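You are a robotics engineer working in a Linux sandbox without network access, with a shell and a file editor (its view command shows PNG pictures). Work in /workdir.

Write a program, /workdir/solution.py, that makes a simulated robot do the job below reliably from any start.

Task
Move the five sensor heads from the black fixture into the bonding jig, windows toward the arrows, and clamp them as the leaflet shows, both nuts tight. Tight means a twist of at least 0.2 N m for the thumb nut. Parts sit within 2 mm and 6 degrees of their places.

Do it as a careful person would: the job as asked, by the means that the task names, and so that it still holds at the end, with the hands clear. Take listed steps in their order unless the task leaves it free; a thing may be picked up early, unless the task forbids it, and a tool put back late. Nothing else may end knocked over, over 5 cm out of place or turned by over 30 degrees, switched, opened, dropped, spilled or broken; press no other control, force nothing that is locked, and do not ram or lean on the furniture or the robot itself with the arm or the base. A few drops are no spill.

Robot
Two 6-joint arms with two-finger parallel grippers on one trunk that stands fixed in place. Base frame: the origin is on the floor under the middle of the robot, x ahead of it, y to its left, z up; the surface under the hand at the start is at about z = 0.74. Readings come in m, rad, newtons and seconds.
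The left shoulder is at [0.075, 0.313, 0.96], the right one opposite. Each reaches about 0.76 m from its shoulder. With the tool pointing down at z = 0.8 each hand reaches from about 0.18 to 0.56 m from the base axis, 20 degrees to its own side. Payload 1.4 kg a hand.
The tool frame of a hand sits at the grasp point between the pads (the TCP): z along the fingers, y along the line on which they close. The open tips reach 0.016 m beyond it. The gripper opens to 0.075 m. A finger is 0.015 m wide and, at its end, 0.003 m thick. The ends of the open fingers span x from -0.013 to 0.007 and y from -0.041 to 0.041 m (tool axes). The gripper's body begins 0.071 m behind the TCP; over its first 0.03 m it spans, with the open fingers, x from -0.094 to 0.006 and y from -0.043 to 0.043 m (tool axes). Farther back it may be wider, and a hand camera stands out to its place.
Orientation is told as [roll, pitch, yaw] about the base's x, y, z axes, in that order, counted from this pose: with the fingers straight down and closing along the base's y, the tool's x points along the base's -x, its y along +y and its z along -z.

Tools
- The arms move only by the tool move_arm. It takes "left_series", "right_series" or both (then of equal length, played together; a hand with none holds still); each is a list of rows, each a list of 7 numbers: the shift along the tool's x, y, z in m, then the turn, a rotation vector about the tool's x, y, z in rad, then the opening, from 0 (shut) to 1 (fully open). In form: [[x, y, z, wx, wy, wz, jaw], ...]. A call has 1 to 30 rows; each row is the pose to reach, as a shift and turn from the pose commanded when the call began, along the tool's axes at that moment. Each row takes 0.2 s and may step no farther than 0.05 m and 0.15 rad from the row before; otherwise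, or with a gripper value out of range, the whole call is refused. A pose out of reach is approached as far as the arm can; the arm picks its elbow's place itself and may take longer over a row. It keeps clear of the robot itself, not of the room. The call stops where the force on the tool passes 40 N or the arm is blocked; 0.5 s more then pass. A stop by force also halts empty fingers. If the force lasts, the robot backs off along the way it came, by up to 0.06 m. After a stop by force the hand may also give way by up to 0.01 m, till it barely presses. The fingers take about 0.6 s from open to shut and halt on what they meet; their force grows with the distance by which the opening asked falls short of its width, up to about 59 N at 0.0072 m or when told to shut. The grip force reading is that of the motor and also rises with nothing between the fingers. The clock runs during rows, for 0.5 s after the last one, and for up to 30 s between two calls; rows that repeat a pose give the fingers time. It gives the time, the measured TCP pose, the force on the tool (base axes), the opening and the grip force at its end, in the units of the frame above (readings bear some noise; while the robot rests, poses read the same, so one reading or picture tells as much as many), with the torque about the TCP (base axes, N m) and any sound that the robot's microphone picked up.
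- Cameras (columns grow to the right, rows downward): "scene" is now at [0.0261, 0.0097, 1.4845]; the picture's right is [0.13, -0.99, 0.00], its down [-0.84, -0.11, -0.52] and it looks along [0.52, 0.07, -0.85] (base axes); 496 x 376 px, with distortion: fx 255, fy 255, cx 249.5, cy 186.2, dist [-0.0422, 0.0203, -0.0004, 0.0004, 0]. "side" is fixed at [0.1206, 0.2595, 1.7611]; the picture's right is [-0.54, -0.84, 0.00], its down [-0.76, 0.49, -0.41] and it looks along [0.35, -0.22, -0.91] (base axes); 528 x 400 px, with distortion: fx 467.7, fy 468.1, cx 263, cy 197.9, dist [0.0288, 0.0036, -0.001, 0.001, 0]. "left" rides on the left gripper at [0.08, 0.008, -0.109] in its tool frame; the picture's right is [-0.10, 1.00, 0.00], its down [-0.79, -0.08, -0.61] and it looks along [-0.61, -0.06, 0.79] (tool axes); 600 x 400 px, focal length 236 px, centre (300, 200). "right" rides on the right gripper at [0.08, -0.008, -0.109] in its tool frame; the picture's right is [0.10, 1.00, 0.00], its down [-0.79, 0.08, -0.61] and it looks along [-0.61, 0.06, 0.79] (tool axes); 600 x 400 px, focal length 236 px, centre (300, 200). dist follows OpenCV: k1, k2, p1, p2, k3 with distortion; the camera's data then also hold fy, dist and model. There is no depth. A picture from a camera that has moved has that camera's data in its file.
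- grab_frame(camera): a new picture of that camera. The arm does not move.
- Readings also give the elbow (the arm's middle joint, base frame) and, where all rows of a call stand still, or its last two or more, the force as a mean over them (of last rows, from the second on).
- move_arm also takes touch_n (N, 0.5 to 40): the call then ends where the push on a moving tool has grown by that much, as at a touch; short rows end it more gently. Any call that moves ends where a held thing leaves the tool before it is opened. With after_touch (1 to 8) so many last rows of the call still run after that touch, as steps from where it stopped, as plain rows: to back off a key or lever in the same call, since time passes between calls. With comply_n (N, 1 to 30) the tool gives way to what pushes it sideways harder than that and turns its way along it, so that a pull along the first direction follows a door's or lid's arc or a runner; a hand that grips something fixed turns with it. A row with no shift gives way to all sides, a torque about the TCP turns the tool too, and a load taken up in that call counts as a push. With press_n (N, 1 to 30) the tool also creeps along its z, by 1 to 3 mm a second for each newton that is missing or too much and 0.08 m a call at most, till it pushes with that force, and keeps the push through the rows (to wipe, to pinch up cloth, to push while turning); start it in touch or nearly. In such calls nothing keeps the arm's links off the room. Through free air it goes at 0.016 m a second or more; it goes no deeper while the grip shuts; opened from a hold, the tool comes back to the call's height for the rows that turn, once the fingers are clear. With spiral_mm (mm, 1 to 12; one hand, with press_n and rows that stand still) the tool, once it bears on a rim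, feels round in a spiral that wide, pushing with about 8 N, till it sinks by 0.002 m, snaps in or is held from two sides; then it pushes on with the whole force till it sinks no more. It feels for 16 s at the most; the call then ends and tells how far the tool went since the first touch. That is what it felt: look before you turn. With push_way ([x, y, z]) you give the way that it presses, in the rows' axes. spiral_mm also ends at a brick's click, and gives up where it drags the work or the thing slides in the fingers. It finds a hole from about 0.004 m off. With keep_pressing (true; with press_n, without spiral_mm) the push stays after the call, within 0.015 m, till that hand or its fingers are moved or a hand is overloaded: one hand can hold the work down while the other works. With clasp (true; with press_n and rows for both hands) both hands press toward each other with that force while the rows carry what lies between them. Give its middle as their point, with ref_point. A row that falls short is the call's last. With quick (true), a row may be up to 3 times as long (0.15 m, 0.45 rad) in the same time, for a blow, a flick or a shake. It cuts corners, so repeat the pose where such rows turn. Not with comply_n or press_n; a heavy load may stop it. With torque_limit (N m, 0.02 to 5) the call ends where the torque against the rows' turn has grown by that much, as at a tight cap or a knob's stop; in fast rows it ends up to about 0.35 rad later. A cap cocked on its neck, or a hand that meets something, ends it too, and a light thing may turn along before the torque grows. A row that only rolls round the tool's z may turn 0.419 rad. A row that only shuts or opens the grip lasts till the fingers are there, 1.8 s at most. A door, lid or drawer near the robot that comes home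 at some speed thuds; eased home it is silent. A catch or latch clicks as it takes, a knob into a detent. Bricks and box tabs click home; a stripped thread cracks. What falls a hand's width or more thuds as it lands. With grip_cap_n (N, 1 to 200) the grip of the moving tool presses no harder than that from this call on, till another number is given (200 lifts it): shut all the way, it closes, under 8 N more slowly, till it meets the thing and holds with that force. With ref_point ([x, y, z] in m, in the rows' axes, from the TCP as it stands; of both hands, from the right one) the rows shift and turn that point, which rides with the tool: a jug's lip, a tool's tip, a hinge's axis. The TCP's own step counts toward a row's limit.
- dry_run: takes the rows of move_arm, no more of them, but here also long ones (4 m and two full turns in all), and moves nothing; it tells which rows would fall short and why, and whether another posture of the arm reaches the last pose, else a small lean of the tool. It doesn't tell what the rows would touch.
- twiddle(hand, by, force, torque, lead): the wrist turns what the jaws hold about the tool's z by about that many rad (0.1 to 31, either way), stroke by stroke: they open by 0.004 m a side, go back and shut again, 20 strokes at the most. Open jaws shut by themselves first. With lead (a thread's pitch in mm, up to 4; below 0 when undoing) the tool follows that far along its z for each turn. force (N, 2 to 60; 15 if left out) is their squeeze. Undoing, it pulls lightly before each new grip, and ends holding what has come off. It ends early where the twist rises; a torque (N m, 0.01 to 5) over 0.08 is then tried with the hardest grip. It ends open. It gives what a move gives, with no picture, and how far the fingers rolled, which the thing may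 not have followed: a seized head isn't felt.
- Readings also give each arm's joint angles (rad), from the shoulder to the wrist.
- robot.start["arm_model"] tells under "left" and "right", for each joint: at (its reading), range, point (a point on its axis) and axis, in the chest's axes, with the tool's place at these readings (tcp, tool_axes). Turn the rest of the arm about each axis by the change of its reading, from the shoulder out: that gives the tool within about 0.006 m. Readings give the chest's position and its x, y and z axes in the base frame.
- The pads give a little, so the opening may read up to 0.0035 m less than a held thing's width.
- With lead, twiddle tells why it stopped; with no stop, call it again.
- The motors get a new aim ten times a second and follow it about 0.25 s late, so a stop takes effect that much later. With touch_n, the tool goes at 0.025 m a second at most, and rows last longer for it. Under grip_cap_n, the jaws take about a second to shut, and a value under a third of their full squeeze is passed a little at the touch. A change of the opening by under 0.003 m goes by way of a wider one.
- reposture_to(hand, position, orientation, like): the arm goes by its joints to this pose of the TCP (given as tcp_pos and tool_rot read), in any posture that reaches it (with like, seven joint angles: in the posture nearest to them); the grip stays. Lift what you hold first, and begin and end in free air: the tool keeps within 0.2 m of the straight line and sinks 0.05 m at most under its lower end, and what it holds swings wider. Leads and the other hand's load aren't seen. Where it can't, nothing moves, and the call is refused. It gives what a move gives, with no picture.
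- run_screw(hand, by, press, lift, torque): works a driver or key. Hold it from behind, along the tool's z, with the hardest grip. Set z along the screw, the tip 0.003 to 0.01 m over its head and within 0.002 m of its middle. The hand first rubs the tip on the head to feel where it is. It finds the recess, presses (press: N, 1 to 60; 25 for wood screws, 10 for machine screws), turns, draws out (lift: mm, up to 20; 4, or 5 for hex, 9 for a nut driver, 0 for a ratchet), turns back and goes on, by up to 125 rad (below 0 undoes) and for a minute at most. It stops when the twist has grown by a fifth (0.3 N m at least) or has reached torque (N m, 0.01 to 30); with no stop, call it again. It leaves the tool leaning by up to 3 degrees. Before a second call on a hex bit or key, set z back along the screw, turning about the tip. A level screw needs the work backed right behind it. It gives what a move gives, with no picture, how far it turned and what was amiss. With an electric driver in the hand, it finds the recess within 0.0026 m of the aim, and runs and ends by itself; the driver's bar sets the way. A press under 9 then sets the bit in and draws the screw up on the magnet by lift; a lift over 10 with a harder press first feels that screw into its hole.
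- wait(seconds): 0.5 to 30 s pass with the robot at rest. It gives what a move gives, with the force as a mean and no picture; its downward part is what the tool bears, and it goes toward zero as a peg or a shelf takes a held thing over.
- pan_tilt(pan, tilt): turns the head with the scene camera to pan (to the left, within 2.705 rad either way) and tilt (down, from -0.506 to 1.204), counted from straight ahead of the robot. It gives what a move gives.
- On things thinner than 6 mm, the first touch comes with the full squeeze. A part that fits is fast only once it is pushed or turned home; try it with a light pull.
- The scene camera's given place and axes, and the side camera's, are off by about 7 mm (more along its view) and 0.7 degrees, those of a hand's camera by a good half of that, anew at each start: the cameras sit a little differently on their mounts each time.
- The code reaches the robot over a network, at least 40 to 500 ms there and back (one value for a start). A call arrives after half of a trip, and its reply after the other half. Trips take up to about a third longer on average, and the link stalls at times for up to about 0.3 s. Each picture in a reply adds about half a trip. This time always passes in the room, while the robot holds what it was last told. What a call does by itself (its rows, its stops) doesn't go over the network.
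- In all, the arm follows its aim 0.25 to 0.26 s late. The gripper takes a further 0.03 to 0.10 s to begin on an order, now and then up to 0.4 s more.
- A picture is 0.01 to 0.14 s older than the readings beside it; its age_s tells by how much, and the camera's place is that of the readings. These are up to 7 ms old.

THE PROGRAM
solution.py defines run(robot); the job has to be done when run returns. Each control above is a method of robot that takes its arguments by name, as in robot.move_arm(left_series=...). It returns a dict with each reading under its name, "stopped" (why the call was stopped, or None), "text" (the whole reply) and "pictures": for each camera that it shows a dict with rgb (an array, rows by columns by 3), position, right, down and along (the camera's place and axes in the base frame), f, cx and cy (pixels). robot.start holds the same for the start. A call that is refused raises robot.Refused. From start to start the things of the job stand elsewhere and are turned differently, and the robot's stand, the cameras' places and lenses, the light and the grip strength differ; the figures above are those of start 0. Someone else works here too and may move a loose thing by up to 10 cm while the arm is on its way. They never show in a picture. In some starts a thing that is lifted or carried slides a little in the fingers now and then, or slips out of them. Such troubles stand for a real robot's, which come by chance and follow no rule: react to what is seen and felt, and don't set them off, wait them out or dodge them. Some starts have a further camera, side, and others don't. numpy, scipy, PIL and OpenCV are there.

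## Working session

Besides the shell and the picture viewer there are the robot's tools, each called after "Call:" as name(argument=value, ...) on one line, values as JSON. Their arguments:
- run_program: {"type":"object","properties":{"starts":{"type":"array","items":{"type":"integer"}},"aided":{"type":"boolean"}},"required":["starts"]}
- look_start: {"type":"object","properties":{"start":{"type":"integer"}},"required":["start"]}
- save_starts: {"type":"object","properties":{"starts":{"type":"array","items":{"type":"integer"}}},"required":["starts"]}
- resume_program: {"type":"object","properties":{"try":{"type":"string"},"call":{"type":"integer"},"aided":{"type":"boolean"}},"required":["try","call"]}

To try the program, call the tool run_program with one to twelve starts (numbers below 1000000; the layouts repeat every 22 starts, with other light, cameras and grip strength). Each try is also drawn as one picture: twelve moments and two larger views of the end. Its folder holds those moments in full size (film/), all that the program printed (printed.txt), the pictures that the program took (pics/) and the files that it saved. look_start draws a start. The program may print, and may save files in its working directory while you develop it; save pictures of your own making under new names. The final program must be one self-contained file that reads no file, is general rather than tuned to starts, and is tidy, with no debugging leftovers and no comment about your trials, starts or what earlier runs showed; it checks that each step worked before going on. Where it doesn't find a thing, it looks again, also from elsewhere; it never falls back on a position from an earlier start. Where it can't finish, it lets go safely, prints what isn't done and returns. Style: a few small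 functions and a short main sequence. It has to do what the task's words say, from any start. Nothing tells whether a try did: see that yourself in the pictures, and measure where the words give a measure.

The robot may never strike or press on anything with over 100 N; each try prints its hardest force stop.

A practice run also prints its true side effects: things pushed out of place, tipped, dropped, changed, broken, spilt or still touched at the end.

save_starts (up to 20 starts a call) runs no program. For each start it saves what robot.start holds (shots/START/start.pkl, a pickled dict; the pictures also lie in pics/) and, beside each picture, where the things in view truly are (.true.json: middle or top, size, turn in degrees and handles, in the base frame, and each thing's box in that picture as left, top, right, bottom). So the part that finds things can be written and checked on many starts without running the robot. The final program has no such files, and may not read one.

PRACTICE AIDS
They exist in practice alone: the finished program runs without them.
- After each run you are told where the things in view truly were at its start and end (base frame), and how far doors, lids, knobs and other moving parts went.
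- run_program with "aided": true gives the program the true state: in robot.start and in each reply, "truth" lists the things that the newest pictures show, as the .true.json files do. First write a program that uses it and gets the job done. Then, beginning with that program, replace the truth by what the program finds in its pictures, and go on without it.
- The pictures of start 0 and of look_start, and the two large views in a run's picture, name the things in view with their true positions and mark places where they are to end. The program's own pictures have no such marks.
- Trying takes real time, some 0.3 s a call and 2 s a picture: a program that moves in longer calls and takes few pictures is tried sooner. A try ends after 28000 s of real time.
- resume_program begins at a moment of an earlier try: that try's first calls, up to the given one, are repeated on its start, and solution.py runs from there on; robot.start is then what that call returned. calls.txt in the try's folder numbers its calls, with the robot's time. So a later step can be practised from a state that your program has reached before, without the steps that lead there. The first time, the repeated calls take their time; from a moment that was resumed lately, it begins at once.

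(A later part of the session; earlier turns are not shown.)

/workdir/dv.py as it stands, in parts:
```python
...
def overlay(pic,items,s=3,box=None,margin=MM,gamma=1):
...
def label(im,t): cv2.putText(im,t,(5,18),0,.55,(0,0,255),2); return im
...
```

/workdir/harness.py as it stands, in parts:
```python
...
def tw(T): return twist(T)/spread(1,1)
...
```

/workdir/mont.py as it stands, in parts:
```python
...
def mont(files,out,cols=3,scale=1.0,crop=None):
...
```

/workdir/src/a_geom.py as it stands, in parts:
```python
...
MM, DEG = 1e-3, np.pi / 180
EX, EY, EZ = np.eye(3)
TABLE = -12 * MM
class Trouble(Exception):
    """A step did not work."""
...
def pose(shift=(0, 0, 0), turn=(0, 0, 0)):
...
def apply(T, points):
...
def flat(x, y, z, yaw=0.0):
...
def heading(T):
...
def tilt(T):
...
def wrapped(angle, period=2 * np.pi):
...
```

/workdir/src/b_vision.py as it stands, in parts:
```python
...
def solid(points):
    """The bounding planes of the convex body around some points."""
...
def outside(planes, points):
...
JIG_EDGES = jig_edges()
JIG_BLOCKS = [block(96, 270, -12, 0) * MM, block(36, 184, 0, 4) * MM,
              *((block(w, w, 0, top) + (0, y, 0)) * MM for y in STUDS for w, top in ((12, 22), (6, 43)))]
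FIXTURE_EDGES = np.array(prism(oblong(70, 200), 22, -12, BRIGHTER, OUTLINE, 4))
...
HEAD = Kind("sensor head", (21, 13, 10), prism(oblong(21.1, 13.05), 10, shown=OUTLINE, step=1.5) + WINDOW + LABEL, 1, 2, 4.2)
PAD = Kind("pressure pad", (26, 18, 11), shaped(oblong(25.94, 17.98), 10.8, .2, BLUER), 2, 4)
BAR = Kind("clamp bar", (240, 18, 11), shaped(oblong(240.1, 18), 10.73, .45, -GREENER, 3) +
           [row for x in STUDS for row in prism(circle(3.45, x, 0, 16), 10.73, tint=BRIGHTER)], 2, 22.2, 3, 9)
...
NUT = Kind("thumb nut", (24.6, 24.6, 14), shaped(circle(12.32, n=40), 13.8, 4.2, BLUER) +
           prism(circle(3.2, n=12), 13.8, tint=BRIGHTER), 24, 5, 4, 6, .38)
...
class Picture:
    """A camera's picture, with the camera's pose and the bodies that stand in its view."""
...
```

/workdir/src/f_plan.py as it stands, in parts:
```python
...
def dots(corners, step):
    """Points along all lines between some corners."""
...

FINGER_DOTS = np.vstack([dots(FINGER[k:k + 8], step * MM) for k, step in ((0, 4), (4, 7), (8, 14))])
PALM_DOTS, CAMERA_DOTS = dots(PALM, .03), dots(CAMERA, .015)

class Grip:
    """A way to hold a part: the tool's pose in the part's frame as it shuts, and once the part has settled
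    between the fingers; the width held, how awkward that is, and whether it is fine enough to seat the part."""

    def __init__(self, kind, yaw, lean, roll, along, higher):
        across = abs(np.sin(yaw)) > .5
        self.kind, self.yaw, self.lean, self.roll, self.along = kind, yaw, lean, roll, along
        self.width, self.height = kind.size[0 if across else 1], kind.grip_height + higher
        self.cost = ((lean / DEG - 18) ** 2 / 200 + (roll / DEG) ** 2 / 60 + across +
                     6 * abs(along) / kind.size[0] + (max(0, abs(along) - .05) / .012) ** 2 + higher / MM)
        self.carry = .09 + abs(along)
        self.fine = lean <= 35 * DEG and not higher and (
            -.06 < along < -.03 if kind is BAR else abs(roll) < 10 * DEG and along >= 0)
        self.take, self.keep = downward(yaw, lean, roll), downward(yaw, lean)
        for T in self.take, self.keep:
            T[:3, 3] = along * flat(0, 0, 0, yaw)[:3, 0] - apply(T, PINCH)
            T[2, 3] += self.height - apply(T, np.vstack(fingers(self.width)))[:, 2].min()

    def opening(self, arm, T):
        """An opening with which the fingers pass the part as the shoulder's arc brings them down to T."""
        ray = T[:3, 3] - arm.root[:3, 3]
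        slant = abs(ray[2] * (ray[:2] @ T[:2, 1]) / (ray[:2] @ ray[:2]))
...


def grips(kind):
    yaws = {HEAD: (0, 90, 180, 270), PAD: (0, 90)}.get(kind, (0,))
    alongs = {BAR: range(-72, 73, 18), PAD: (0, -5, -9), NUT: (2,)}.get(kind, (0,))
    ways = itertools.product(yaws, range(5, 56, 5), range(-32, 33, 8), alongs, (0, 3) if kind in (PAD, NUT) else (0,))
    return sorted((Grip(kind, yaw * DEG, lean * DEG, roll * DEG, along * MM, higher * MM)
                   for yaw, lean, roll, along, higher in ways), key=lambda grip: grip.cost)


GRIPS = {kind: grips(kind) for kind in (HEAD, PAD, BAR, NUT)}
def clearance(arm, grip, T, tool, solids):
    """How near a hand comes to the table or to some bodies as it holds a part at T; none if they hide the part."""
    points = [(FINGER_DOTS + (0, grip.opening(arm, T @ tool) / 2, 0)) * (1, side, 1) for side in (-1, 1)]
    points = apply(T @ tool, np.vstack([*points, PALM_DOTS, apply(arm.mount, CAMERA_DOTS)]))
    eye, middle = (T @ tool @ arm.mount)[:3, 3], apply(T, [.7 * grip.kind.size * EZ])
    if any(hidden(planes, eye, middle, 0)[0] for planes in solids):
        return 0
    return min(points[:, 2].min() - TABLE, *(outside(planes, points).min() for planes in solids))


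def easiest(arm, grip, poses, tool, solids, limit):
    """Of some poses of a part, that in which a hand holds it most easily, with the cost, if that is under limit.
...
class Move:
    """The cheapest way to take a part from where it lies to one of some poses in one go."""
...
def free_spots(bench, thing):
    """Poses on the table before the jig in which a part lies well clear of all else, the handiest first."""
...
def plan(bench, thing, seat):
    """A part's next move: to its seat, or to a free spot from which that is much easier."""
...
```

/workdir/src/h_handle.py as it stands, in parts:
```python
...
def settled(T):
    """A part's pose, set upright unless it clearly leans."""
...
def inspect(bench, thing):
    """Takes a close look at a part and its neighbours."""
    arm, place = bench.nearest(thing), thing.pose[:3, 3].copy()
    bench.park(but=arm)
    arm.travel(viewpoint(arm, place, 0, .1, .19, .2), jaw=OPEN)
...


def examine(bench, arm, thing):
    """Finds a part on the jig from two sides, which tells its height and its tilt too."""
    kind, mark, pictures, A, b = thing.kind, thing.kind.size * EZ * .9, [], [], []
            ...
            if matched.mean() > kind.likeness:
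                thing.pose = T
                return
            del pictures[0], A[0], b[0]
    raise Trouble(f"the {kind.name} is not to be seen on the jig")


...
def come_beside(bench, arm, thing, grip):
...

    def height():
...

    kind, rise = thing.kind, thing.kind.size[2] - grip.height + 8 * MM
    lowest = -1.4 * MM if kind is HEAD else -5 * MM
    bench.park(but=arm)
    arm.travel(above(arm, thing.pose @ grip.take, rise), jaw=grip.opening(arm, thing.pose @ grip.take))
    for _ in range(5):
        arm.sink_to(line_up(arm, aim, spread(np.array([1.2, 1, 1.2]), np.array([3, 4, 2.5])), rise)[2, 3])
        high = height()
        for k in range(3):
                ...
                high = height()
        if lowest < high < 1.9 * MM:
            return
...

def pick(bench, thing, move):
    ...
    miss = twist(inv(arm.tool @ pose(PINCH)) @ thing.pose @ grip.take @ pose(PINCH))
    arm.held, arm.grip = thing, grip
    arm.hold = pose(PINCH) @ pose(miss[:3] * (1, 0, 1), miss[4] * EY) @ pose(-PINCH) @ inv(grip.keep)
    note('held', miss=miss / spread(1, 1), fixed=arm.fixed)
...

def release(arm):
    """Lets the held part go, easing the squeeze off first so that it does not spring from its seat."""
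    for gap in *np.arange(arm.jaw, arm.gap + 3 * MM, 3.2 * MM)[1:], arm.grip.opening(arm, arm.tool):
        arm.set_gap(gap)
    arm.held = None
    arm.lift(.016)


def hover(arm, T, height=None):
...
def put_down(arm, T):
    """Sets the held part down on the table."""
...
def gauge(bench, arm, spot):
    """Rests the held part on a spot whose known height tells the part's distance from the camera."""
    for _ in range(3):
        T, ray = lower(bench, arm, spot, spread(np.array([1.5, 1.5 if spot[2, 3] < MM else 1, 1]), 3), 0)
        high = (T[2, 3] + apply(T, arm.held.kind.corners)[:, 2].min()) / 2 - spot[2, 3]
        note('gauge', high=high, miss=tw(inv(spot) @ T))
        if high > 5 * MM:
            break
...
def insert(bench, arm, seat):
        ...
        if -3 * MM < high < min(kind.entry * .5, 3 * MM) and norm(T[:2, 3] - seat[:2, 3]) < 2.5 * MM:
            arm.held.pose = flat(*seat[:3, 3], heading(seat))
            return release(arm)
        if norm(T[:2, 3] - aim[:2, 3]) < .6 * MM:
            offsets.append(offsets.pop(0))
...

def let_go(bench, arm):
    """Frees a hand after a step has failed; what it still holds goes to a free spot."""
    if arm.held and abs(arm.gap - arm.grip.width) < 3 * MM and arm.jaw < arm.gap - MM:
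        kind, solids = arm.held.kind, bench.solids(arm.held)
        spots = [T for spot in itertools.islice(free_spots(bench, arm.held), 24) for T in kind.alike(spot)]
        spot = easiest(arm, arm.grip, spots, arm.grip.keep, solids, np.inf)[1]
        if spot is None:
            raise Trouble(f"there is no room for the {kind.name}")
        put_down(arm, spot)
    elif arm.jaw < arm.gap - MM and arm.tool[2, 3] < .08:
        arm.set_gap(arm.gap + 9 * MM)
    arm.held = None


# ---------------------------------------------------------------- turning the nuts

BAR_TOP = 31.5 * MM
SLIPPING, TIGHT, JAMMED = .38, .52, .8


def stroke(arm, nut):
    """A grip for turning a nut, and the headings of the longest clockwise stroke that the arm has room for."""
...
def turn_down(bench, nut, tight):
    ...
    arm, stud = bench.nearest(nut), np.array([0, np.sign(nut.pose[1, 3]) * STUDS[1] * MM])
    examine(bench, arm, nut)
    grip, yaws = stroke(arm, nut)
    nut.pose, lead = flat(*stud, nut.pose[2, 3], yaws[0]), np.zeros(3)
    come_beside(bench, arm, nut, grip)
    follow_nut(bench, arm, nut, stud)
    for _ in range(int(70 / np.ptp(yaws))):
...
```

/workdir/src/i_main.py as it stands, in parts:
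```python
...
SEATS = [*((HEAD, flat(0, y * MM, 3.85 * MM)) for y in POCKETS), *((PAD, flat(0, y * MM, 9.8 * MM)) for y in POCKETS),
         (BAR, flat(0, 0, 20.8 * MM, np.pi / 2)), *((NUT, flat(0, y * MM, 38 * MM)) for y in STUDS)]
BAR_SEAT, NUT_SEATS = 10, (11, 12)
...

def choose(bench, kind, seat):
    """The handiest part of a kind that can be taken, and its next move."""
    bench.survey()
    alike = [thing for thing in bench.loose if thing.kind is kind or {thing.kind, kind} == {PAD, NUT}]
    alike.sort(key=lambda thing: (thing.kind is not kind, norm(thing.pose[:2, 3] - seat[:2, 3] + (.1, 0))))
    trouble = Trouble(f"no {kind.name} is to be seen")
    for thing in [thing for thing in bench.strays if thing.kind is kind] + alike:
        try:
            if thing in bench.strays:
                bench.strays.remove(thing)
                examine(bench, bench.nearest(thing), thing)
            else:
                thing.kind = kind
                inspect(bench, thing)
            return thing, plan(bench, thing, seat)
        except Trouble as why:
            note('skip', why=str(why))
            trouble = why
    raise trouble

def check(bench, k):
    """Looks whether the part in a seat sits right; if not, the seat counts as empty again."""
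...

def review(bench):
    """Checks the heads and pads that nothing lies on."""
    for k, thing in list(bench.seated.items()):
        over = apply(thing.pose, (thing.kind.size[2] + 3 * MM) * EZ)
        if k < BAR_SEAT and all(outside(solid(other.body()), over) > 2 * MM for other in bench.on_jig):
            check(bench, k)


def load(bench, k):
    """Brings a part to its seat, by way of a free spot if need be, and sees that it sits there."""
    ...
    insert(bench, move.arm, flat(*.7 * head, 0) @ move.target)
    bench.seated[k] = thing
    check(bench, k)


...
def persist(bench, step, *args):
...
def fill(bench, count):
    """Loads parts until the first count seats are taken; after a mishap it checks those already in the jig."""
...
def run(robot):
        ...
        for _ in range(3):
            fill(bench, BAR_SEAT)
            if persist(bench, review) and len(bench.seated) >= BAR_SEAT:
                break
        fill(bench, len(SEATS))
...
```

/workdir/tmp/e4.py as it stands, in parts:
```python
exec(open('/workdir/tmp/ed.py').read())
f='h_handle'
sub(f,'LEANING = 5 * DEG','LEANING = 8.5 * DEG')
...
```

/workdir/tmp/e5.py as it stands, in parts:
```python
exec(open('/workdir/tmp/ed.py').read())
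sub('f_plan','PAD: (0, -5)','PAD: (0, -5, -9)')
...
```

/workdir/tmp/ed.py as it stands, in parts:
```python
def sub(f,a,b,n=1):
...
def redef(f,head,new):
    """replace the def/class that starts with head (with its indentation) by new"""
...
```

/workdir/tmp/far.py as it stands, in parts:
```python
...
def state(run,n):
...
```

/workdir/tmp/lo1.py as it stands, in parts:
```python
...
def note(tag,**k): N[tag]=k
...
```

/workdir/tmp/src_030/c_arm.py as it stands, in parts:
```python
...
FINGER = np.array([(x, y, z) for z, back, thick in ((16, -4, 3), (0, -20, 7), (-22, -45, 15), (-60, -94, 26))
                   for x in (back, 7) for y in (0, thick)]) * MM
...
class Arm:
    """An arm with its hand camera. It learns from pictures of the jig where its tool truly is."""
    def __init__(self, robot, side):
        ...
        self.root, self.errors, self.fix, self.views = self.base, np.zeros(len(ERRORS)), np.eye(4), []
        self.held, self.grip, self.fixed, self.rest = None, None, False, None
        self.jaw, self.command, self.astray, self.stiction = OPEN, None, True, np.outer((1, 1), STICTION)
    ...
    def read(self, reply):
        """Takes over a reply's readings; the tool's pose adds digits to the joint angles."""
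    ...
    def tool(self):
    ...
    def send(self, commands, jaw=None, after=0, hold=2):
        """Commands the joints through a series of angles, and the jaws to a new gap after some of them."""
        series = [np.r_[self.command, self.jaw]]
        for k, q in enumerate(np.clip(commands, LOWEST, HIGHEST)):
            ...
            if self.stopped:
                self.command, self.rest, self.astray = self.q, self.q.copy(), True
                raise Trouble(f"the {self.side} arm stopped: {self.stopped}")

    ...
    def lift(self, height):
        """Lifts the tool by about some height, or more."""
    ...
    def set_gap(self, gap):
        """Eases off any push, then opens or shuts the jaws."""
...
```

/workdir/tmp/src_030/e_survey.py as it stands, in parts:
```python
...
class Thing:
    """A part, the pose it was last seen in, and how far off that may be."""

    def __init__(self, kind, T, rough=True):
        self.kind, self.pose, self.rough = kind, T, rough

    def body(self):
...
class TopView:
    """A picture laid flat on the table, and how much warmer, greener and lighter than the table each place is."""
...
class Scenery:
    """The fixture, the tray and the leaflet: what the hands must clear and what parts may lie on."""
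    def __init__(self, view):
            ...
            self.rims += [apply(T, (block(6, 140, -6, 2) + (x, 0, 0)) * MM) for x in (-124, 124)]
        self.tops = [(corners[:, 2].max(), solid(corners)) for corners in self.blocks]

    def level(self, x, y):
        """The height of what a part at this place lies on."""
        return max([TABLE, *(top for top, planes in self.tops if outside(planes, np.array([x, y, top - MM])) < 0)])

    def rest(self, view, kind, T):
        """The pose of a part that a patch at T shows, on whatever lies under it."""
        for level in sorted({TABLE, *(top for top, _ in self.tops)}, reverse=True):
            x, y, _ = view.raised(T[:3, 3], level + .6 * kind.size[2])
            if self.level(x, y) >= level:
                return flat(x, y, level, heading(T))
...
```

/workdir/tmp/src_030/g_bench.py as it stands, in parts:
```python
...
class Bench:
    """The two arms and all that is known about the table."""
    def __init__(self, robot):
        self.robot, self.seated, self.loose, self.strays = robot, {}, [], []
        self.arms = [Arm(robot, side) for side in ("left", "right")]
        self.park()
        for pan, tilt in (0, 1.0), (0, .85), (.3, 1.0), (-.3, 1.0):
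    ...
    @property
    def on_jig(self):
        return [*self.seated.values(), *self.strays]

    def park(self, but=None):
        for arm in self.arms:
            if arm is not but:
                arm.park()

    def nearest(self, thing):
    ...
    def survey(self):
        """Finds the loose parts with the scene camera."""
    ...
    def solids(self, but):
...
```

```bash
cd /workdir && cat > tmp/q1.py <<'E'
exec(open('tmp/far.py').read().split('if __name__')[0])
L=load('036_start52'); b=state('036_start52',169)
print('fixture',tw(b.scenery.fixture))
for l in L:
    if l['tag']=='locate' and l['kind']=='sensor head' and l['n']<260: print(l['n'],tw(l['T']))
ims=[]
for n in (38,44,51,84):
    lk=[l for l in L if l['n']==n and l['tag']=='look'][-1]
    p=Picture(lk['shot'],lk['cam'])
    pts=np.vstack([apply(lk['tool'],(FINGER_DOTS+(0,lk['gap']/2,0))*(1,s,1)) for s in(-1,1)])
    print(n,[round(outside(solid(x),pts).min()*1000,1) for x in b.scenery.blocks[6:8]], outside(solid(b.scenery.blocks[6]),apply(lk['tool'],PALM_DOTS)).min())
    im=overlay(p,[(FIXTURE_EDGES,b.scenery.fixture),(JIG_EDGES,np.eye(4)),(pts,np.eye(4))],1,None,gamma=.6)
    ims.append(label(im,str(n)))
mont(ims,'tmp/a.png',2)
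E
python3 tmp/q1.py
```

```text
fixture [  19.58  291.43   -0.03   -0.09   -0.22 -178.77]
175 [ 19.47 207.48  22.25   0.    -0.   -90.5 ]
175 [ 19.5  246.33  22.25   0.    -0.   -90.  ]
177 [ 19.75 207.67  22.24  -0.    -0.   -90.11]
180 [ 20.42 207.5   22.25  -0.    -0.   -89.24]
183 [ 20.33 207.8   22.23  -0.    -0.   -89.4 ]
185 [ 20.64 207.54  22.24  -0.     0.   -89.39]
200 [-158.69  -41.01  -12.      0.      0.     47.14]
202 [-158.29  -41.7   -12.02   -0.      0.     43.62]
205 [-159.12  -40.96  -12.     -0.     -0.     43.75]
208 [-157.99  -41.3   -12.01    0.     -0.     46.26]
237 [ 19.49 246.45  22.25   0.     0.   -89.67]
237 [ 19.39 285.34  22.25   0.    -0.   -90.15]
239 [ 19.83 247.45  22.22  -0.    -0.   -92.64]
242 [ 20.41 246.2   22.27  -0.    -0.   -91.76]
245 [ 20.79 246.63  22.25  -0.    -0.   -89.55]
247 [ 21.1  246.95  22.27  -0.    -0.   -89.39]
249 [ 20.95 247.06  22.26  -0.    -0.   -89.64]
251 [ 20.86 247.16  22.27  -0.    -0.   -89.2 ]
253 [ 20.82 247.65  22.25  -0.    -0.   -89.32]
256 [ 20.64 247.07  22.28  -0.    -0.   -89.55]
259 [ 20.58 247.08  22.25  -0.    -0.   -89.5 ]
38 [np.float64(50.1), np.float64(72.1)] 0.12169559028664688
44 [np.float64(6.5), np.float64(21.0)] 0.03942452686093734
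51 [np.float64(2.0), np.float64(17.2)] 0.028633951025816246
84 [np.float64(1.8), np.float64(16.2)] 0.02484233488290354
```

View /workdir/tmp/a.png

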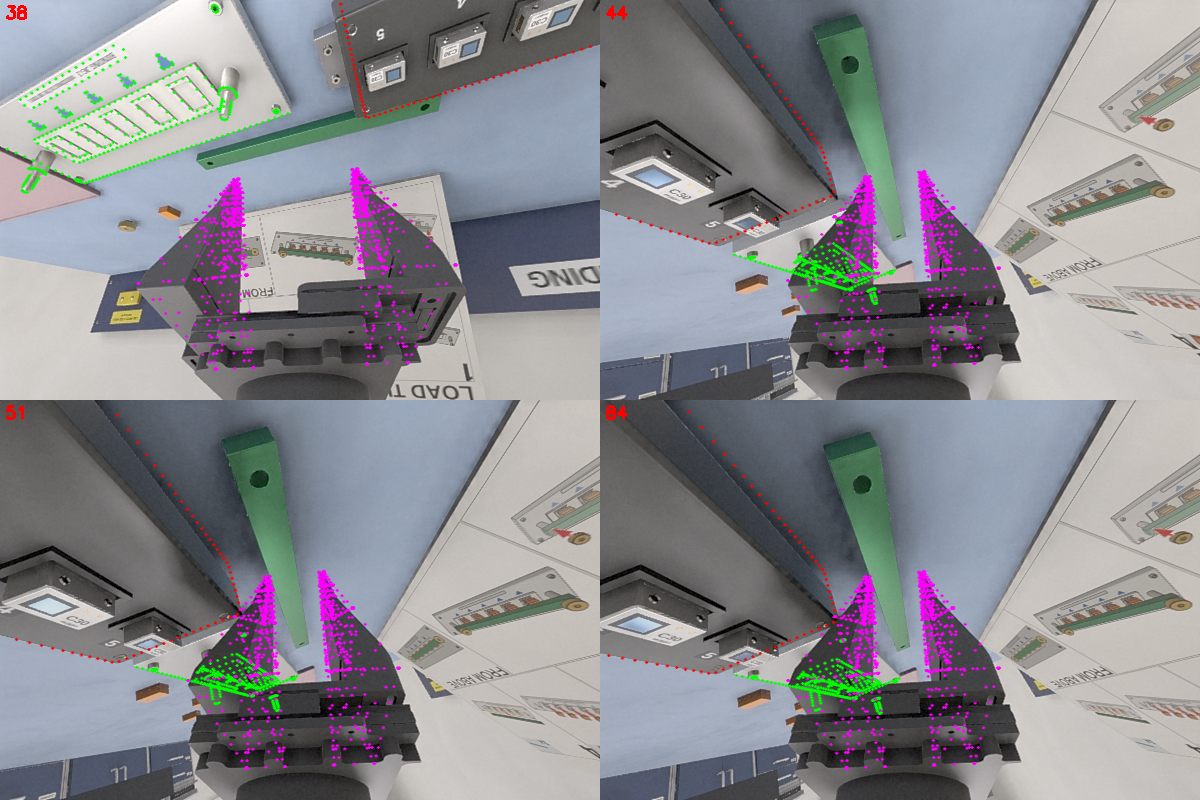

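```bash
cd /workdir && python3 lg.py 036_start52 225 455 plan,depth,shut,held,trouble,seated | cut -c1-170; python3 lq.py 036_start52 240 262 | cut -c1-130;  python3 lq.py 036_start52 445 455 | cut -c1-130; cat tmp/s5.py
```

```text
230 trouble why=the right arm stopped: stopped in row 2 (right hand): the held thing left the tool; the co
237 plan what=sensor head at=[ 19.5 246.5  22.3   0.    0.  -89.7] arm=left grip=y0 l20 r8 a0 to=[-160.  -40.  -12.    0.    0.   45.] cost=1.71
247 depth high=-3.25 miss=[-1.7  1.6 -2.6 -2.5  1.6 -1.7]
249 depth high=-3.08 miss=[-1.8  1.6 -2.4 -2.3  1.6 -1.5]
251 depth high=-2.67 miss=[-2.1  1.4 -1.9 -2.3  1.7 -1.9]
253 depth high=-2.79 miss=[-1.7  1.2 -2.2 -2.3  1.8 -1.7]
261 depth high=-2.75 miss=[-1.9  1.6 -2.  -2.   2.   0.7]
263 depth high=-2.79 miss=[-1.8  1.6 -2.1 -1.9  2.1  0.7]
265 depth high=-2.66 miss=[-1.7  1.6 -2.  -1.8  2.1  0.7]
267 depth high=-2.59 miss=[-1.6  1.7 -2.  -1.8  2.1  0.7]
281 depth high=-3.31 miss=[-3.7  2.5 -1.9 -2.4  1.7  1. ]
283 depth high=-4.22 miss=[-2.8  2.5 -3.2 -2.6  2.   0.7]
285 depth high=-3.32 miss=[-3.7  2.8 -1.8 -2.4  1.9  0.6]
287 depth high=-2.93 miss=[-3.9  3.1 -1.3 -2.1  1.6  1.9]
300 depth high=-3.65 miss=[-2.3  2.7 -2.8 -2.8  1.4 -0.1]
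302 depth high=-3.87 miss=[-2.2  3.7 -2.9 -2.8  1.5  0.6]
304 depth high=-3.67 miss=[-2.4  4.4 -2.6 -2.4  1.3  1.7]
306 depth high=-3.41 miss=[-2.5  4.2 -2.3 -2.6  1.4  0.7]
319 depth high=-3.28 miss=[-2.7  1.5 -2.3 -2.4  1.8  0.5]
321 depth high=-3.34 miss=[-2.8  2.  -2.3 -2.4  1.8  0.5]
323 depth high=-3.21 miss=[-2.8  2.2 -2.1 -2.4  1.8  0.8]
325 depth high=-2.99 miss=[-2.9  2.2 -1.9 -2.3  1.8  0.6]
327 trouble why=the fingers do not come down beside the sensor head
333 plan what=sensor head at=[ 19.5 246.4  22.3   0.    0.  -89.5] arm=left grip=y0 l20 r8 a0 to=[-160.  -40.  -12.    0.    0.   45.] cost=1.71
345 depth high=-3.18 miss=[-2.2  1.  -2.5 -1.9  1.4 -0.8]
347 depth high=-3.25 miss=[-2.1  0.9 -2.6 -2.1  1.5 -1.3]
349 depth high=-2.86 miss=[-2.2  1.  -2.1 -2.   1.4 -0.7]
351 depth high=-2.39 miss=[-2.3  0.7 -1.6 -2.   1.4 -1. ]
363 depth high=-3.46 miss=[-2.9  2.8 -2.3 -1.9  1.7  0.8]
365 depth high=-3.44 miss=[-2.8  2.7 -2.3 -1.9  1.6  1.1]
367 depth high=-2.67 miss=[-3.2  2.4 -1.3 -1.8  1.5  1.4]
369 depth high=-2.48 miss=[-3.1  2.1 -1.3 -2.2  1.6  0.9]
382 depth high=-3.38 miss=[-3.2  2.2 -2.1 -2.3  2.   0. ]
384 depth high=-3.40 miss=[-3.2  3.4 -2.  -2.2  1.9  0.3]
386 depth high=-3.03 miss=[-3.3  3.4 -1.6 -2.1  1.9  0.2]
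388 depth high=-2.37 miss=[-3.5  3.2 -0.8 -2.   1.7  1.1]
399 depth high=-4.39 miss=[-1.6  2.8 -3.8 -2.5  0.8 -0.2]
401 depth high=-3.12 miss=[-2.8  2.7 -2.  -2.3  0.5  0.4]
403 depth high=-2.68 miss=[-3.2  2.6 -1.4 -2.2  0.4  1. ]
405 depth high=-2.59 miss=[-3.2  2.5 -1.3 -2.3  0.4  0.7]
414 depth high=-4.13 miss=[-1.2  1.6 -3.8 -2.4  1.5  0.4]
416 depth high=-3.34 miss=[-2.   2.6 -2.5 -1.8  1.2  1.9]
418 depth high=-3.29 miss=[-2.   2.5 -2.5 -2.1  1.4  1. ]
420 depth high=-3.16 miss=[-1.8  2.3 -2.5 -2.3  1.4  0.8]
422 trouble why=the fingers do not come down beside the sensor head
428 plan what=sensor head at=[ 19.6 246.5  22.3   0.    0.  -89.7] arm=left grip=y0 l20 r8 a0 to=[-160.  -40.  -12.    0.    0.   45.] cost=1.71
437 depth high=-2.95 miss=[-2.4  0.4 -2.2 -1.6  2.2 -1.3]
439 depth high=-2.51 miss=[-2.8  0.3 -1.6 -1.6  2.2 -1.6]
441 depth high=-2.15 miss=[-2.9 -0.  -1.2 -1.7  2.1 -1.2]
443 depth high=-2.00 miss=[-2.9  0.6 -0.9 -1.2  2.  -0.4]
453 trouble why=the left arm stopped: stopped in row 4 (left hand): the force on the tool passed its limit
240 l 2 [   44  1011  1000  1026  1178 -1543] [573.5 254.6 807.1] [-6.9 -0.9 -0.2] gap 25.8 
241 l 2 [   44  1009  1000  1021  1175 -1553] [575.7 254.  808. ] [-2.2 -0.9  0.1] gap 25.8 
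243 l 2 [   44  1011   998  1035  1164 -1543] [572.3 252.7 808.1] [-6.2 -0.2  0.3] gap 25.8 
244 l 2 [   42  1011   997  1031  1159 -1543] [573.3 252.1 808.2] [-7.8 -1.  -0.2] gap 25.8 
246 l 6 [   42  1049   993  1037  1159 -1543] [567.  252.7 790.8] [-9.4 -0.4  1.8] gap 25.8 
248 l 3 [   42  1045   995  1035  1159 -1543] [567.6 252.8 791.6] [ 1.6  0.3 -2. ] gap 25.8 
250 l 3 [   40  1045   993  1035  1159 -1543] [567.9 252.9 791.9] [-0.8 -0.6 -1.6] gap 25.8 
252 l 3 [   40  1044   995  1035  1159 -1543] [567.8 252.8 792.2] [ 1.9 -0.9 -1.5] gap 25.8 
254 l 7 [   40  1031   993  1035  1159 -1543] [570.1 253.2 798.7] [ 3.1 -0.7 -2.4] gap 25.8 
255 l 5 [   40  1012   995  1035  1159 -1543] [573.1 253.3 807.7] [ 3.5  0.1 -2.1] gap 25.8 
257 l 2 [   40  1014   993  1033  1148 -1517] [572.3 251.6 807.6] [-4.4  0.   1. ] gap 25.8 
258 l 2 [   40  1014   993  1030  1148 -1506] [572.7 251.6 807.6] [-3.5  0.1  1.5] gap 25.8 
260 l 6 [   38  1051   990  1033  1148 -1506] [567.1 252.4 790.3] [-9.1 -0.8  3.2] gap 25.8 
262 l 3 [   38  1047   991  1031  1148 -1506] [567.3 252.  791.6] [ 2.2 -0.8 -1. ] gap 25.8 
445 l 5 [   35  1014  1004  1021  1148 -1538] [573.5 253.6 805.4] [ 1.6  0.4 -2.3] gap 25.6 
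447 l 2 [   49  1014  1005  1011  1182 -1497] [572.9 252.  804.1] [-1.7 -0.7  0.2] gap 25.6 
448 l 2 [   49  1016  1002  1023  1187 -1497] [570.8 253.7 803.8] [-6.5 -1.2  0.4] gap 25.6 
450 l 2 [   49  1016  1002  1023  1182 -1497] [571.  252.7 803.6] [-6.9 -0.3 -0.4] gap 25.6 
451 l 2 [   47  1016  1002  1021  1182 -1499] [571.4 253.  803.7] [-6.  -1.5  0.4] gap 25.6 
453 l 5 [   49  1042  1004  1023  1182 -1499] [566.4 253.  790.6] [-1.1  0.8  2.2] gap 25.6 stopped in row 4 (left hand): the forc
454 l 21 [-482  510 1459 1065 1471 -674] [400.7 490.3 906.6] [ 5.1  2.9 -0.5] gap 25.6 
455 l 20 [-1030   250  1611  1326  1541   -30] [208.4 540.  965.1] [ 0.4 -0.3 -0.3] gap 25.6 
exec(open('dv.py').read())
D=pickle.load(open('tmp/D.pkl','rb')); K={k.name:k for k in(HEAD,PAD,NUT,BAR)}
class R0: pass
f=lambda m:'NONE' if m.arm is None else '%.1f %s l%d r%d a%d J3 %.2f to(%.0f,%.0f)'%(m.cost,m.arm.side[0],round(m.grip.lean/DEG),round(m.grip.roll/DEG),round(m.grip.along*1000),m.arm.room(m.source@m.grip.take)[2]+.58,*m.target[:2,3]*1000)
for s,d in D.items():
    r=R0(); r.start=d['start']; b=Bench.__new__(Bench); b.arms=[Arm(r,x) for x in('left','right')]; b.seated={}; b.strays=[]
    for a in b.arms: a.root=inv(d['jig'])@a.base
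    b.scenery=Scenery(TopView(Picture(d['scene'],d['cam'])))
    b.loose=[Thing(K[t['name']],inv(d['jig'])@flat(*t['centre'][:2],t['centre'][2]-t['size'][2]/2,t['yaw']*DEG),False) for t in d['truth'] if t['name'] in K]
    t=[t for t in b.loose if t.kind is BAR][0]; t0=time.time()
    spots=list(itertools.islice(free_spots(b,t),8)); m=Move(b.arms,BAR,t.pose,spots,b.solids(t))
    out='%d bar(%.0f,%.0f,%.0f°) spots %d: %s'%(s-22,*t.pose[:2,3]*1000,heading(t.pose)/DEG%180,len(spots),f(m))
    if t.pose[0,3]>.08 and m.arm: t.pose=m.target; out+=' EARLY'
    try: out+=' | '+f(plan(b,t,SEATS[10][1]))
    except Trouble as e: out+=' | '+str(e)
    out+=' | head spots %d'%len(list(free_spots(b,[t for t in b.loose if t.kind is PAD][0])))
    print(out,'%.0fs'%(time.time()-t0))
```

```bash
cd /workdir && cp -r src tmp/src_036 && cat tmp/ed.py && cat > tmp/e37.py <<'E'
exec(open('/workdir/tmp/ed.py').read())
# both arms astray
sub('c_arm','''                self.command, self.rest, self.astray = self.q, self.q.copy(), True
''','''                self.command, self.rest = self.q, self.q.copy()
                self.astray = self.other.astray = True
''')
sub('c_arm','self.held, self.grip, self.fixed, self.rest = None, None, False, None','self.other, self.held, self.grip, self.fixed, self.rest = None, None, None, False, None')
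sub('c_arm','''"""Commands the joints through a series of angles, and the jaws to a new gap after some of them."""''',
'''"""Commands the joints through a series of angles, and the jaws to a new gap after some of them.
        A stop changes what both arms are commanded to."""''')
# bench
sub('g_bench','''        self.robot, self.seated, self.loose, self.strays = robot, {}, [], []
        self.arms = [Arm(robot, side) for side in ("left", "right")]
''','''        self.robot, self.on_jig, self.loose = robot, [], []
        self.arms = left, right = Arm(robot, "left"), Arm(robot, "right")
        left.other, right.other = right, left
''')
sub('g_bench','''    def on_jig(self):
        return [*self.seated.values(), *self.strays]

    def park(self, but=None):
        for arm in self.arms:
            if arm is not but:
                arm.park()
''','''    def seated(self):
        return {thing.seat: thing for thing in self.on_jig if thing.seat is not None}

    def park(self):
        for arm in self.arms:
            arm.park()
''')
sub('e_survey','''    """A part, the pose it was last seen in, and how far off that may be."""

    def __init__(self, kind, T, rough=True):
        self.kind, self.pose, self.rough = kind, T, rough
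''','''    """A part, the pose it was last seen in, whether that is rough, and the number of the seat that it sits in."""

    def __init__(self, kind, T, rough=True):
        self.kind, self.pose, self.rough, self.seat = kind, T, rough, None
''')
sub('e_survey','''        self.tops = [(corners[:, 2].max(), solid(corners)) for corners in self.blocks]

    def level(self, x, y):
        """The height of what a part at this place lies on."""
        return max([TABLE, *(top for top, planes in self.tops if outside(planes, np.array([x, y, top - MM])) < 0)])
''','''
    def level(self, x, y, more=()):
        """The height of what a part at this place lies on, of the scenery and some more bodies."""
        tops = [(np.array([x, y, body[:, 2].max() - MM]), solid(body)) for body in (*self.blocks, *more)]
        return max([TABLE, *(point[2] + MM for point, planes in tops if outside(planes, point) < 0)])
''')
sub('e_survey','sorted({TABLE, *(top for top, _ in self.tops)}, reverse=True)','sorted({TABLE, *(body[:, 2].max() for body in self.blocks)}, reverse=True)')
sub('e_survey','if self.level(x, y) >= level:','if self.level(x, y) > level - .1 * MM:')
# grips
sub('f_plan','''FINGER_DOTS = np.vstack([dots(FINGER[k:k + 8], step * MM) for k, step in ((0, 4), (4, 7), (8, 14))])
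''','''FINGER_DOTS = np.vstack([dots(ends, step * MM) for k, step in ((0, 3), (4, 3), (8, 6))
                         for ring in np.linspace(FINGER[k:k + 4], FINGER[k + 4:k + 8], 8) for ends in (ring[::2], ring[1::2])])
''')
sub('f_plan','''        self.width, self.height = kind.size[0 if across else 1], kind.grip_height + higher
''','''        self.width, slope = kind.size[0 if across else 1], abs(np.sin(roll))
        self.height = kind.grip_height + higher - 4.5 * MM * slope
        self.overlap = kind.size[2] - self.height - self.width * slope
''')
sub('f_plan','''    between the fingers; the width held, how awkward that is, and whether it is fine enough to seat the part."""''',
'''    between the fingers; the width held, how far the higher finger reaches down the part's side, how awkward
    the grip is, and whether it is fine enough to seat the part."""''')
sub('f_plan','''    ways = itertools.product(yaws, range(5, 56, 5), range(-32, 33, 8), alongs, (0, 3) if kind in (PAD, NUT) else (0,))
    return sorted((Grip(kind, yaw * DEG, lean * DEG, roll * DEG, along * MM, higher * MM)
                   for yaw, lean, roll, along, higher in ways), key=lambda grip: grip.cost)
''','''    rolls, highers = (0, -8, 8, -12, 12, -16, 16, -20, 20), (0, 3) if kind in (PAD, NUT) else (0,)
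    ways = [Grip(kind, yaw * DEG, lean * DEG, roll * DEG, along * MM, higher * MM)
            for yaw, lean, roll, along, higher in itertools.product(yaws, range(5, 56, 5), rolls, alongs, highers)]
    return sorted((grip for grip in ways if grip.overlap > 3.3 * MM), key=lambda grip: grip.cost)
''')
sub('f_plan','''    return min(points[:, 2].min() - TABLE, *(outside(planes, points).min() for planes in solids))
''','''    return min(points[:, 2].min() - TABLE + 3 * MM, *(outside(planes, points).min() for planes in solids))
''')
# handling
import re
s=open('/workdir/src/h_handle.py').read().replace('bench.park(but=arm)','arm.other.park()'); open('/workdir/src/h_handle.py','w').write(s)
sub('h_handle','''    """Finds a part on the jig from two sides, which tells its height and its tilt too."""''','''    """Finds a part on the jig from two sides, which tells its height and its tilt too; tells whether it is there."""''')
sub('h_handle','''                thing.pose = T
                return
            del pictures[0], A[0], b[0]
    raise Trouble(f"the {kind.name} is not to be seen on the jig")
''','''                thing.pose = T
                return True
            del pictures[0], A[0], b[0]
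    return False
''')
sub('h_handle','''    lowest = -1.4 * MM if kind is HEAD else -5 * MM
''','''    lowest = -1.4 * MM if kind is HEAD or kind is not NUT and thing in bench.on_jig else -5 * MM
    arm.grip = grip
''')
sub('h_handle','''    arm.held, arm.grip = thing, grip
''','''    arm.held, bench.on_jig = thing, [other for other in bench.on_jig if other is not thing]
''')
redef('h_handle','def release(','''def release(arm):
    """Lets the held part go; on a pad the squeeze is eased off first, so that it does not spring from its seat."""
    kind, arm.held = arm.held.kind, None
    easing = np.arange(arm.jaw, arm.gap + 3 * MM, 3.2 * MM)[1:] if kind is PAD else []
    for gap in *easing, arm.grip.opening(arm, arm.tool):
        arm.set_gap(gap)
    arm.lift(.016)
''')
sub('h_handle','''            arm.held.pose = flat(*seat[:3, 3], heading(seat))
''','''            arm.held.pose = flat(*seat[:3, 3], heading(seat))
            bench.on_jig.append(arm.held)
''')
redef('h_handle','def let_go(','''def let_go(bench, arm):
    """Frees a hand after a step has failed. What it still holds goes to a free spot; what it has lost over
    the jig is taken to lie below."""
    thing = arm.held
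    if thing and abs(arm.gap - arm.grip.width) < 3 * MM:
        spots = [T for spot in itertools.islice(free_spots(bench, thing), 24) for T in thing.kind.alike(spot)]
        spot = easiest(arm, arm.grip, spots, arm.grip.keep, bench.solids(thing), np.inf)[1]
        if spot is None:
            raise Trouble(f"there is no room for the {thing.kind.name}")
        put_down(arm, spot)
    elif thing:
        T, arm.held = arm.tool @ arm.hold, None
        level = bench.scenery.level(*T[:2, 3], [other.body() for other in bench.on_jig])
        thing.pose = flat(*T[:2, 3], min(level, T[2, 3]), heading(T))
        if outside(solid(JIG_BLOCKS[0]), T[:3, 3] * (1, 1, 0)) < MM:
            bench.on_jig.append(thing)
    if arm.grip and arm.tool[2, 3] < .07 and (arm.astray or arm.jaw < arm.grip.width):
        arm.set_gap(arm.grip.opening(arm, arm.tool))
    if arm.astray:
        arm.park()
''')
sub('h_handle','''    examine(bench, arm, nut)
    grip, yaws = stroke(arm, nut)
''','''    if not examine(bench, arm, nut):
        raise Trouble("the thumb nut is not to be seen on its stud")
    grip, yaws = stroke(arm, nut)
''')
sub('h_handle','''    examine(bench, arm, nut)
    note('tight', T=nut.pose, done=done, tight=tight)
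    if not done or nut.pose[2, 3] > BAR_TOP + 1.6 * MM:
        raise Trouble("the thumb nut does not come down on the bar")
''','''    if not (done and examine(bench, arm, nut) and nut.pose[2, 3] < BAR_TOP + 1.6 * MM):
        raise Trouble("the thumb nut does not come down on the bar")
    note('tight', T=nut.pose, done=done, tight=tight)
''')
# main
redef('i_main','def choose(','''def choose(bench, kind, seat):
    """The handiest part of a kind that can be taken, and its next move; one that is astray on the jig comes first."""
    bench.survey()
    strays = [thing for thing in bench.on_jig if thing.kind is kind and thing.seat is None]
    alike = [thing for thing in bench.loose if thing.kind is kind or {thing.kind, kind} == {PAD, NUT}]
    alike.sort(key=lambda thing: (thing.kind is not kind, norm(thing.pose[:2, 3] - seat[:2, 3] + (.1, 0))))
    trouble = Trouble(f"no {kind.name} is to be seen")
    for thing in strays + alike:
        try:
            if thing not in strays:
                thing.kind = kind
                inspect(bench, thing)
            return thing, plan(bench, thing, seat)
        except Trouble as why:
            note('skip', why=str(why))
            trouble = why
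    raise trouble
''')
redef('i_main','def check(','''def sits(thing, seat):
    """Whether a part sits right in a seat. The bar's tilt is told only along its length."""
    kind, T = thing.kind, thing.pose
    miss, turn = (T - seat)[:3, 3], wrapped(heading(T) - heading(seat), 2 * np.pi / len(kind.turns))
    misses = norm(miss[:2]) / MM, miss[2] / MM, abs(turn) / DEG, (abs(T[2, 0]) if kind is BAR else tilt(T)) / DEG
    if misses[0] < 15: note('seated', what=kind.name, miss=miss * 1000, turn=turn / DEG, tilt=misses[3])
    return np.less(misses, {BAR: (4, 1.5, 2, 2), NUT: (4, 3, 180, 8)}.get(kind, (1.7, .9, 4.5, 4))).all()


def check(bench, thing):
    """Looks which seat a part on the jig sits right in, if any. A stray that is not to be seen is forgotten."""
    astray, thing.seat = thing.seat is None, None
    if examine(bench, bench.nearest(thing), thing):
        thing.seat = next((k for k, (kind, seat) in enumerate(SEATS) if kind is thing.kind and sits(thing, seat)), None)
        thing.pose = settled(thing.pose)
    elif astray:
        bench.on_jig.remove(thing)
    note('trouble' if thing.seat is None else 'fine', why=f'STRAY {thing.kind.name} {tw(thing.pose).round(1)} {thing in bench.on_jig}')
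''')
redef('i_main','def review(','''def review(bench):
    """Checks the strays, and the heads and pads that nothing lies on."""
    for thing in list(bench.on_jig):
        over = apply(thing.pose, (thing.kind.size[2] + 3 * MM) * EZ)
        bare = all(outside(solid(other.body()), over) > 2 * MM for other in bench.on_jig)
        if thing.seat is None or thing.seat < BAR_SEAT and bare:
            check(bench, thing)
''')
sub('i_main','''    bench.seated[k] = thing
    check(bench, k)
''','''    thing.seat = k
    check(bench, thing)
    if thing.seat != k:
        raise Trouble(f"the {kind.name} does not sit right")
''')
sub('i_main','''        for _ in range(3):
            fill(bench, BAR_SEAT)
            if persist(bench, review) and len(bench.seated) >= BAR_SEAT:
                break
''','''        fill(bench, BAR_SEAT)
        persist(bench, review)
''')
E
python3 tmp/e37.py && sed -i 's/b.seated={}; b.strays=\[\]/b.on_jig=[]/' tmp/s5.py && python3 tmp/s5.py
```

```text
def sub(f,a,b,n=1):
    p='/workdir/src/'+f+'.py'; s=open(p).read()
    assert s.count(a)>=1 and (n==0 or s.count(a)==n),(f,a,s.count(a))
    open(p,'w').write(s.replace(a,b))
def redef(f,head,new):
    """replace the def/class that starts with head (with its indentation) by new"""
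    p='/workdir/src/'+f+'.py'; L=open(p).read().split('\n')
    i=[k for k,l in enumerate(L) if l.startswith(head)]; assert len(i)==1,(f,head,i); i=i[0]
    ind=len(head)-len(head.lstrip()); j=i+1
    while j<len(L) and (not L[j].strip() or len(L[j])-len(L[j].lstrip())>ind): j+=1
    while not L[j-1].strip(): j-=1
    open(p,'w').write('\n'.join(L[:i]+(new.strip('\n').split('\n') if new.strip() else [])+L[j:]))
0 bar(125,263,75°) spots 8: 3.5 l l25 r-12 a0 J3 0.94 to(-190,0) EARLY | 1.2 l l20 r0 a-36 J3 1.44 to(0,0) | head spots 140 0s
1 bar(98,38,95°) spots 8: 9.6 l l40 r16 a-54 J3 0.87 to(-190,40) EARLY | 4.2 l l35 r0 a-54 J3 1.19 to(0,0) | head spots 150 5s
2 bar(-136,223,88°) spots 8: 0.4 l l20 r0 a0 J3 1.37 to(-100,-160) | 1.4 l l20 r0 a-36 J3 1.39 to(0,0) | head spots 145 0s
3 bar(93,-35,97°) spots 8: 5.3 l l35 r8 a-54 J3 0.88 to(-220,0) EARLY | 1.3 r l20 r0 a-36 J3 1.41 to(0,0) | head spots 141 1s
4 bar(79,-88,89°) spots 8: 3.0 l l30 r8 a0 J3 0.91 to(-190,40) | 3.1 l l25 r8 a-36 J3 0.95 to(0,0) | head spots 141 1s
5 bar(123,134,116°) spots 8: 2.0 l l30 r8 a0 J3 1.03 to(-190,-40) EARLY | 1.1 l l20 r0 a-36 J3 1.41 to(0,0) | head spots 142 0s
6 bar(175,282,29°) spots 8: 2.3 l l30 r0 a-54 J3 1.06 to(-130,-160) EARLY | 1.1 l l20 r0 a-36 J3 1.47 to(0,0) | head spots 160 0s
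7 bar(-164,-84,91°) spots 8: 0.1 l l20 r0 a0 J3 1.18 to(-190,40) | 1.2 r l20 r0 a-36 J3 1.31 to(0,0) | head spots 164 0s
8 bar(82,134,87°) spots 8: 6.7 l l25 r16 a0 J3 0.82 to(-190,0) EARLY | 4.2 l l35 r0 a-54 J3 1.28 to(0,0) | head spots 149 5s
9 bar(-118,83,85°) spots 8: 0.2 l l20 r0 a0 J3 1.59 to(-130,-80) | 1.2 l l20 r0 a-36 J3 1.55 to(0,0) | head spots 180 0s
10 bar(81,-13,83°) spots 8: 2.2 r l30 r-8 a0 J3 0.99 to(-160,120) EARLY | 1.1 r l20 r0 a-36 J3 1.77 to(0,0) | head spots 122 0s
11 bar(141,-61,96°) spots 8: 9.9 l l40 r16 a-54 J3 0.84 to(-160,-40) EARLY | 1.1 l l20 r0 a-36 J3 1.51 to(0,0) | head spots 145 1s
12 bar(131,-32,93°) spots 8: 8.4 l l35 r16 a-54 J3 0.89 to(-220,-40) EARLY | 1.1 l l20 r0 a-36 J3 1.38 to(0,0) | head spots 160 1s
13 bar(117,112,69°) spots 8: 3.2 l l20 r-12 a0 J3 0.94 to(-220,-120) EARLY | 1.1 l l20 r0 a-36 J3 1.42 to(0,0) | head spots 170 0s
14 bar(141,57,100°) spots 8: 5.7 l l30 r12 a-54 J3 0.90 to(-190,-120) EARLY | 1.1 l l20 r0 a-36 J3 1.70 to(0,0) | head spots 126 1s
15 bar(-122,183,55°) spots 8: 0.2 l l20 r0 a0 J3 1.64 to(-220,-80) | 3.0 l l30 r0 a-36 J3 1.54 to(0,0) | head spots 133 0s
16 bar(-198,88,76°) spots 8: 0.0 r l20 r0 a0 J3 1.62 to(-190,40) | 1.2 r l20 r0 a-36 J3 1.77 to(0,0) | head spots 139 0s
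17 bar(110,92,83°) spots 8: 4.5 l l25 r12 a0 J3 0.84 to(-190,0) EARLY | 1.1 l l20 r0 a-36 J3 1.29 to(0,0) | head spots 149 1s
18 bar(133,95,77°) spots 8: 10.2 l l20 r20 a0 J3 0.78 to(-220,0) EARLY | 1.2 l l20 r0 a-36 J3 1.35 to(0,0) | head spots 169 1s
19 bar(139,-109,87°) spots 8: 7.0 r l30 r-16 a-36 J3 0.90 to(-190,80) EARLY | 1.2 r l20 r0 a-36 J3 1.75 to(0,0) | head spots 109 1s
20 bar(110,67,99°) spots 8: 3.1 l l30 r8 a-18 J3 0.93 to(-160,-40) EARLY | 1.1 l l20 r0 a-36 J3 1.51 to(0,0) | head spots 146 0s
21 bar(107,52,86°) spots 8: 4.8 l l30 r12 a0 J3 0.86 to(-130,-120) EARLY | 1.1 l l20 r0 a-36 J3 1.66 to(0,0) | head spots 168 1s
```

```bash
cd /workdir && cat > tmp/e38.py <<'E'
exec(open('/workdir/tmp/ed.py').read())
sub('f_plan','kind.grip_height + higher - 4.5 * MM * slope','kind.grip_height + higher - 4.5 * MM * slope * (kind is not HEAD)')
sub('f_plan','grip.overlap > 3.3 * MM','grip.overlap > 2 * MM')
sub('f_plan','''    """How near a hand comes to the table or to some bodies as it holds a part at T; none if they hide the part."""
    points = [(FINGER_DOTS + (0, grip.opening(arm, T @ tool) / 2, 0)) * (1, side, 1) for side in (-1, 1)]
    points = apply(T @ tool, np.vstack([*points, PALM_DOTS, apply(arm.mount, CAMERA_DOTS)]))
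''','''    """How near a hand comes to the table or to some bodies as it holds a part at T; none if they hide the part."""
    body = apply(T @ tool, np.vstack([PALM_DOTS, apply(arm.mount, CAMERA_DOTS)]))
    finger = FINGER_DOTS + (0, grip.opening(arm, T @ tool) / 2, 0)
    points = np.vstack([body, apply(T @ tool, finger), apply(T @ tool, finger * (1, -1, 1))])
''')
sub('f_plan','min(points[:, 2].min() - TABLE + 3 * MM,','min(body[:, 2].min() - TABLE,')
sub('h_handle','''    arm.grip = grip
''','''    arm.grip, deeper = grip, max(0, 3.4 * MM - grip.overlap)
''')
sub('h_handle','rise)[2, 3])\n        high = height()','rise)[2, 3] - deeper)\n        high = height()')
sub('h_handle','if lowest < high < 1.9 * MM:','if lowest < high < 1.9 * MM - deeper:')
E
python3 tmp/e38.py; cat > tmp/s6.py <<'E'
exec(open('dv.py').read())
D=pickle.load(open('tmp/D.pkl','rb')); K={k.name:k for k in(HEAD,PAD,NUT,BAR)}
print(len(FINGER_DOTS),{k.name:len(v) for k,v in GRIPS.items()})
class R0: pass
f=lambda m:'NONE' if m.arm is None else '%.1f%s y%d l%d r%d a%d'%(m.cost,m.arm.side[0],round(m.grip.yaw/DEG),round(m.grip.lean/DEG),round(m.grip.roll/DEG),round(m.grip.along*1000))
for s,d in D.items():
    r=R0(); r.start=d['start']; b=Bench.__new__(Bench); b.arms=[Arm(r,x) for x in('left','right')]; b.on_jig=[]
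    for a in b.arms: a.root=inv(d['jig'])@a.base
    b.scenery=Scenery(TopView(Picture(d['scene'],d['cam'])))
    b.loose=[Thing(K[t['name']],inv(d['jig'])@flat(*t['centre'][:2],t['centre'][2]-t['size'][2]/2,t['yaw']*DEG),False) for t in d['truth'] if t['name'] in K]
    out='%d'%(s-22); t0=time.time()
    for t in sorted(b.loose,key=lambda t:t.kind is not BAR):
        spots=list(itertools.islice(free_spots(b,t),8)); m=Move(b.arms,t.kind,t.pose,spots,b.solids(t))
        if m.cost>3.5: out+=' | %s(%.0f,%.0f) %s'%(t.kind.name.split()[-1],*t.pose[:2,3]*1000,f(m))
        if t.kind is BAR and m.arm: t.pose=m.target
    print(out,'%.0fs'%(time.time()-t0))
E
python3 tmp/s6.py
```

```text
590 {'sensor head': 220, 'pressure pad': 792, 'clamp bar': 891, 'thumb nut': 154}
0 | nut(138,33) 4.2l y0 l45 r0 a2 1s
1 | bar(98,38) 9.6l y0 l40 r16 a-54 | pad(154,-29) 18.7r y90 l50 r8 a-9 2s
2 | pad(135,-107) 5.2r y90 l45 r0 a0 1s
3 | bar(93,-35) 5.3l y0 l35 r8 a-54 | pad(186,-162) 4.6r y0 l45 r0 a0 | head(29,174) NONE 2s
4 | pad(194,-348) 6.0r y0 l45 r-8 a0 2s
5 1s
6 1s
7 1s
8 | bar(82,134) 6.7l y0 l25 r16 a0 | pad(157,-119) 7.0r y0 l50 r8 a0 | nut(161,-217) 5.6r y0 l45 r0 a2 2s
9 1s
10 1s
11 | bar(141,-61) 9.9l y0 l40 r16 a-54 | pad(159,-220) 3.8r y90 l40 r0 a0 2s
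12 | bar(131,-32) 8.4l y0 l35 r16 a-54 | pad(173,-203) 4.0r y0 l40 r-8 a0 1s
13 1s
14 | bar(141,57) 5.7l y0 l30 r12 a-54 1s
15 | nut(108,-36) 6.2l y0 l50 r0 a2 | nut(157,-314) 4.7r y0 l45 r0 a2 2s
16 | pad(164,-13) 8.6r y90 l45 r0 a-9 1s
17 | bar(110,92) 4.5l y0 l25 r12 a0 1s
18 | bar(133,95) 9.6l y0 l20 r20 a0 1s
19 | bar(139,-109) 7.0r y0 l30 r-16 a-36 1s
20 1s
21 | bar(107,52) 4.8l y0 l30 r12 a0 | nut(221,-239) 6.7r y0 l50 r0 a2 1s
```

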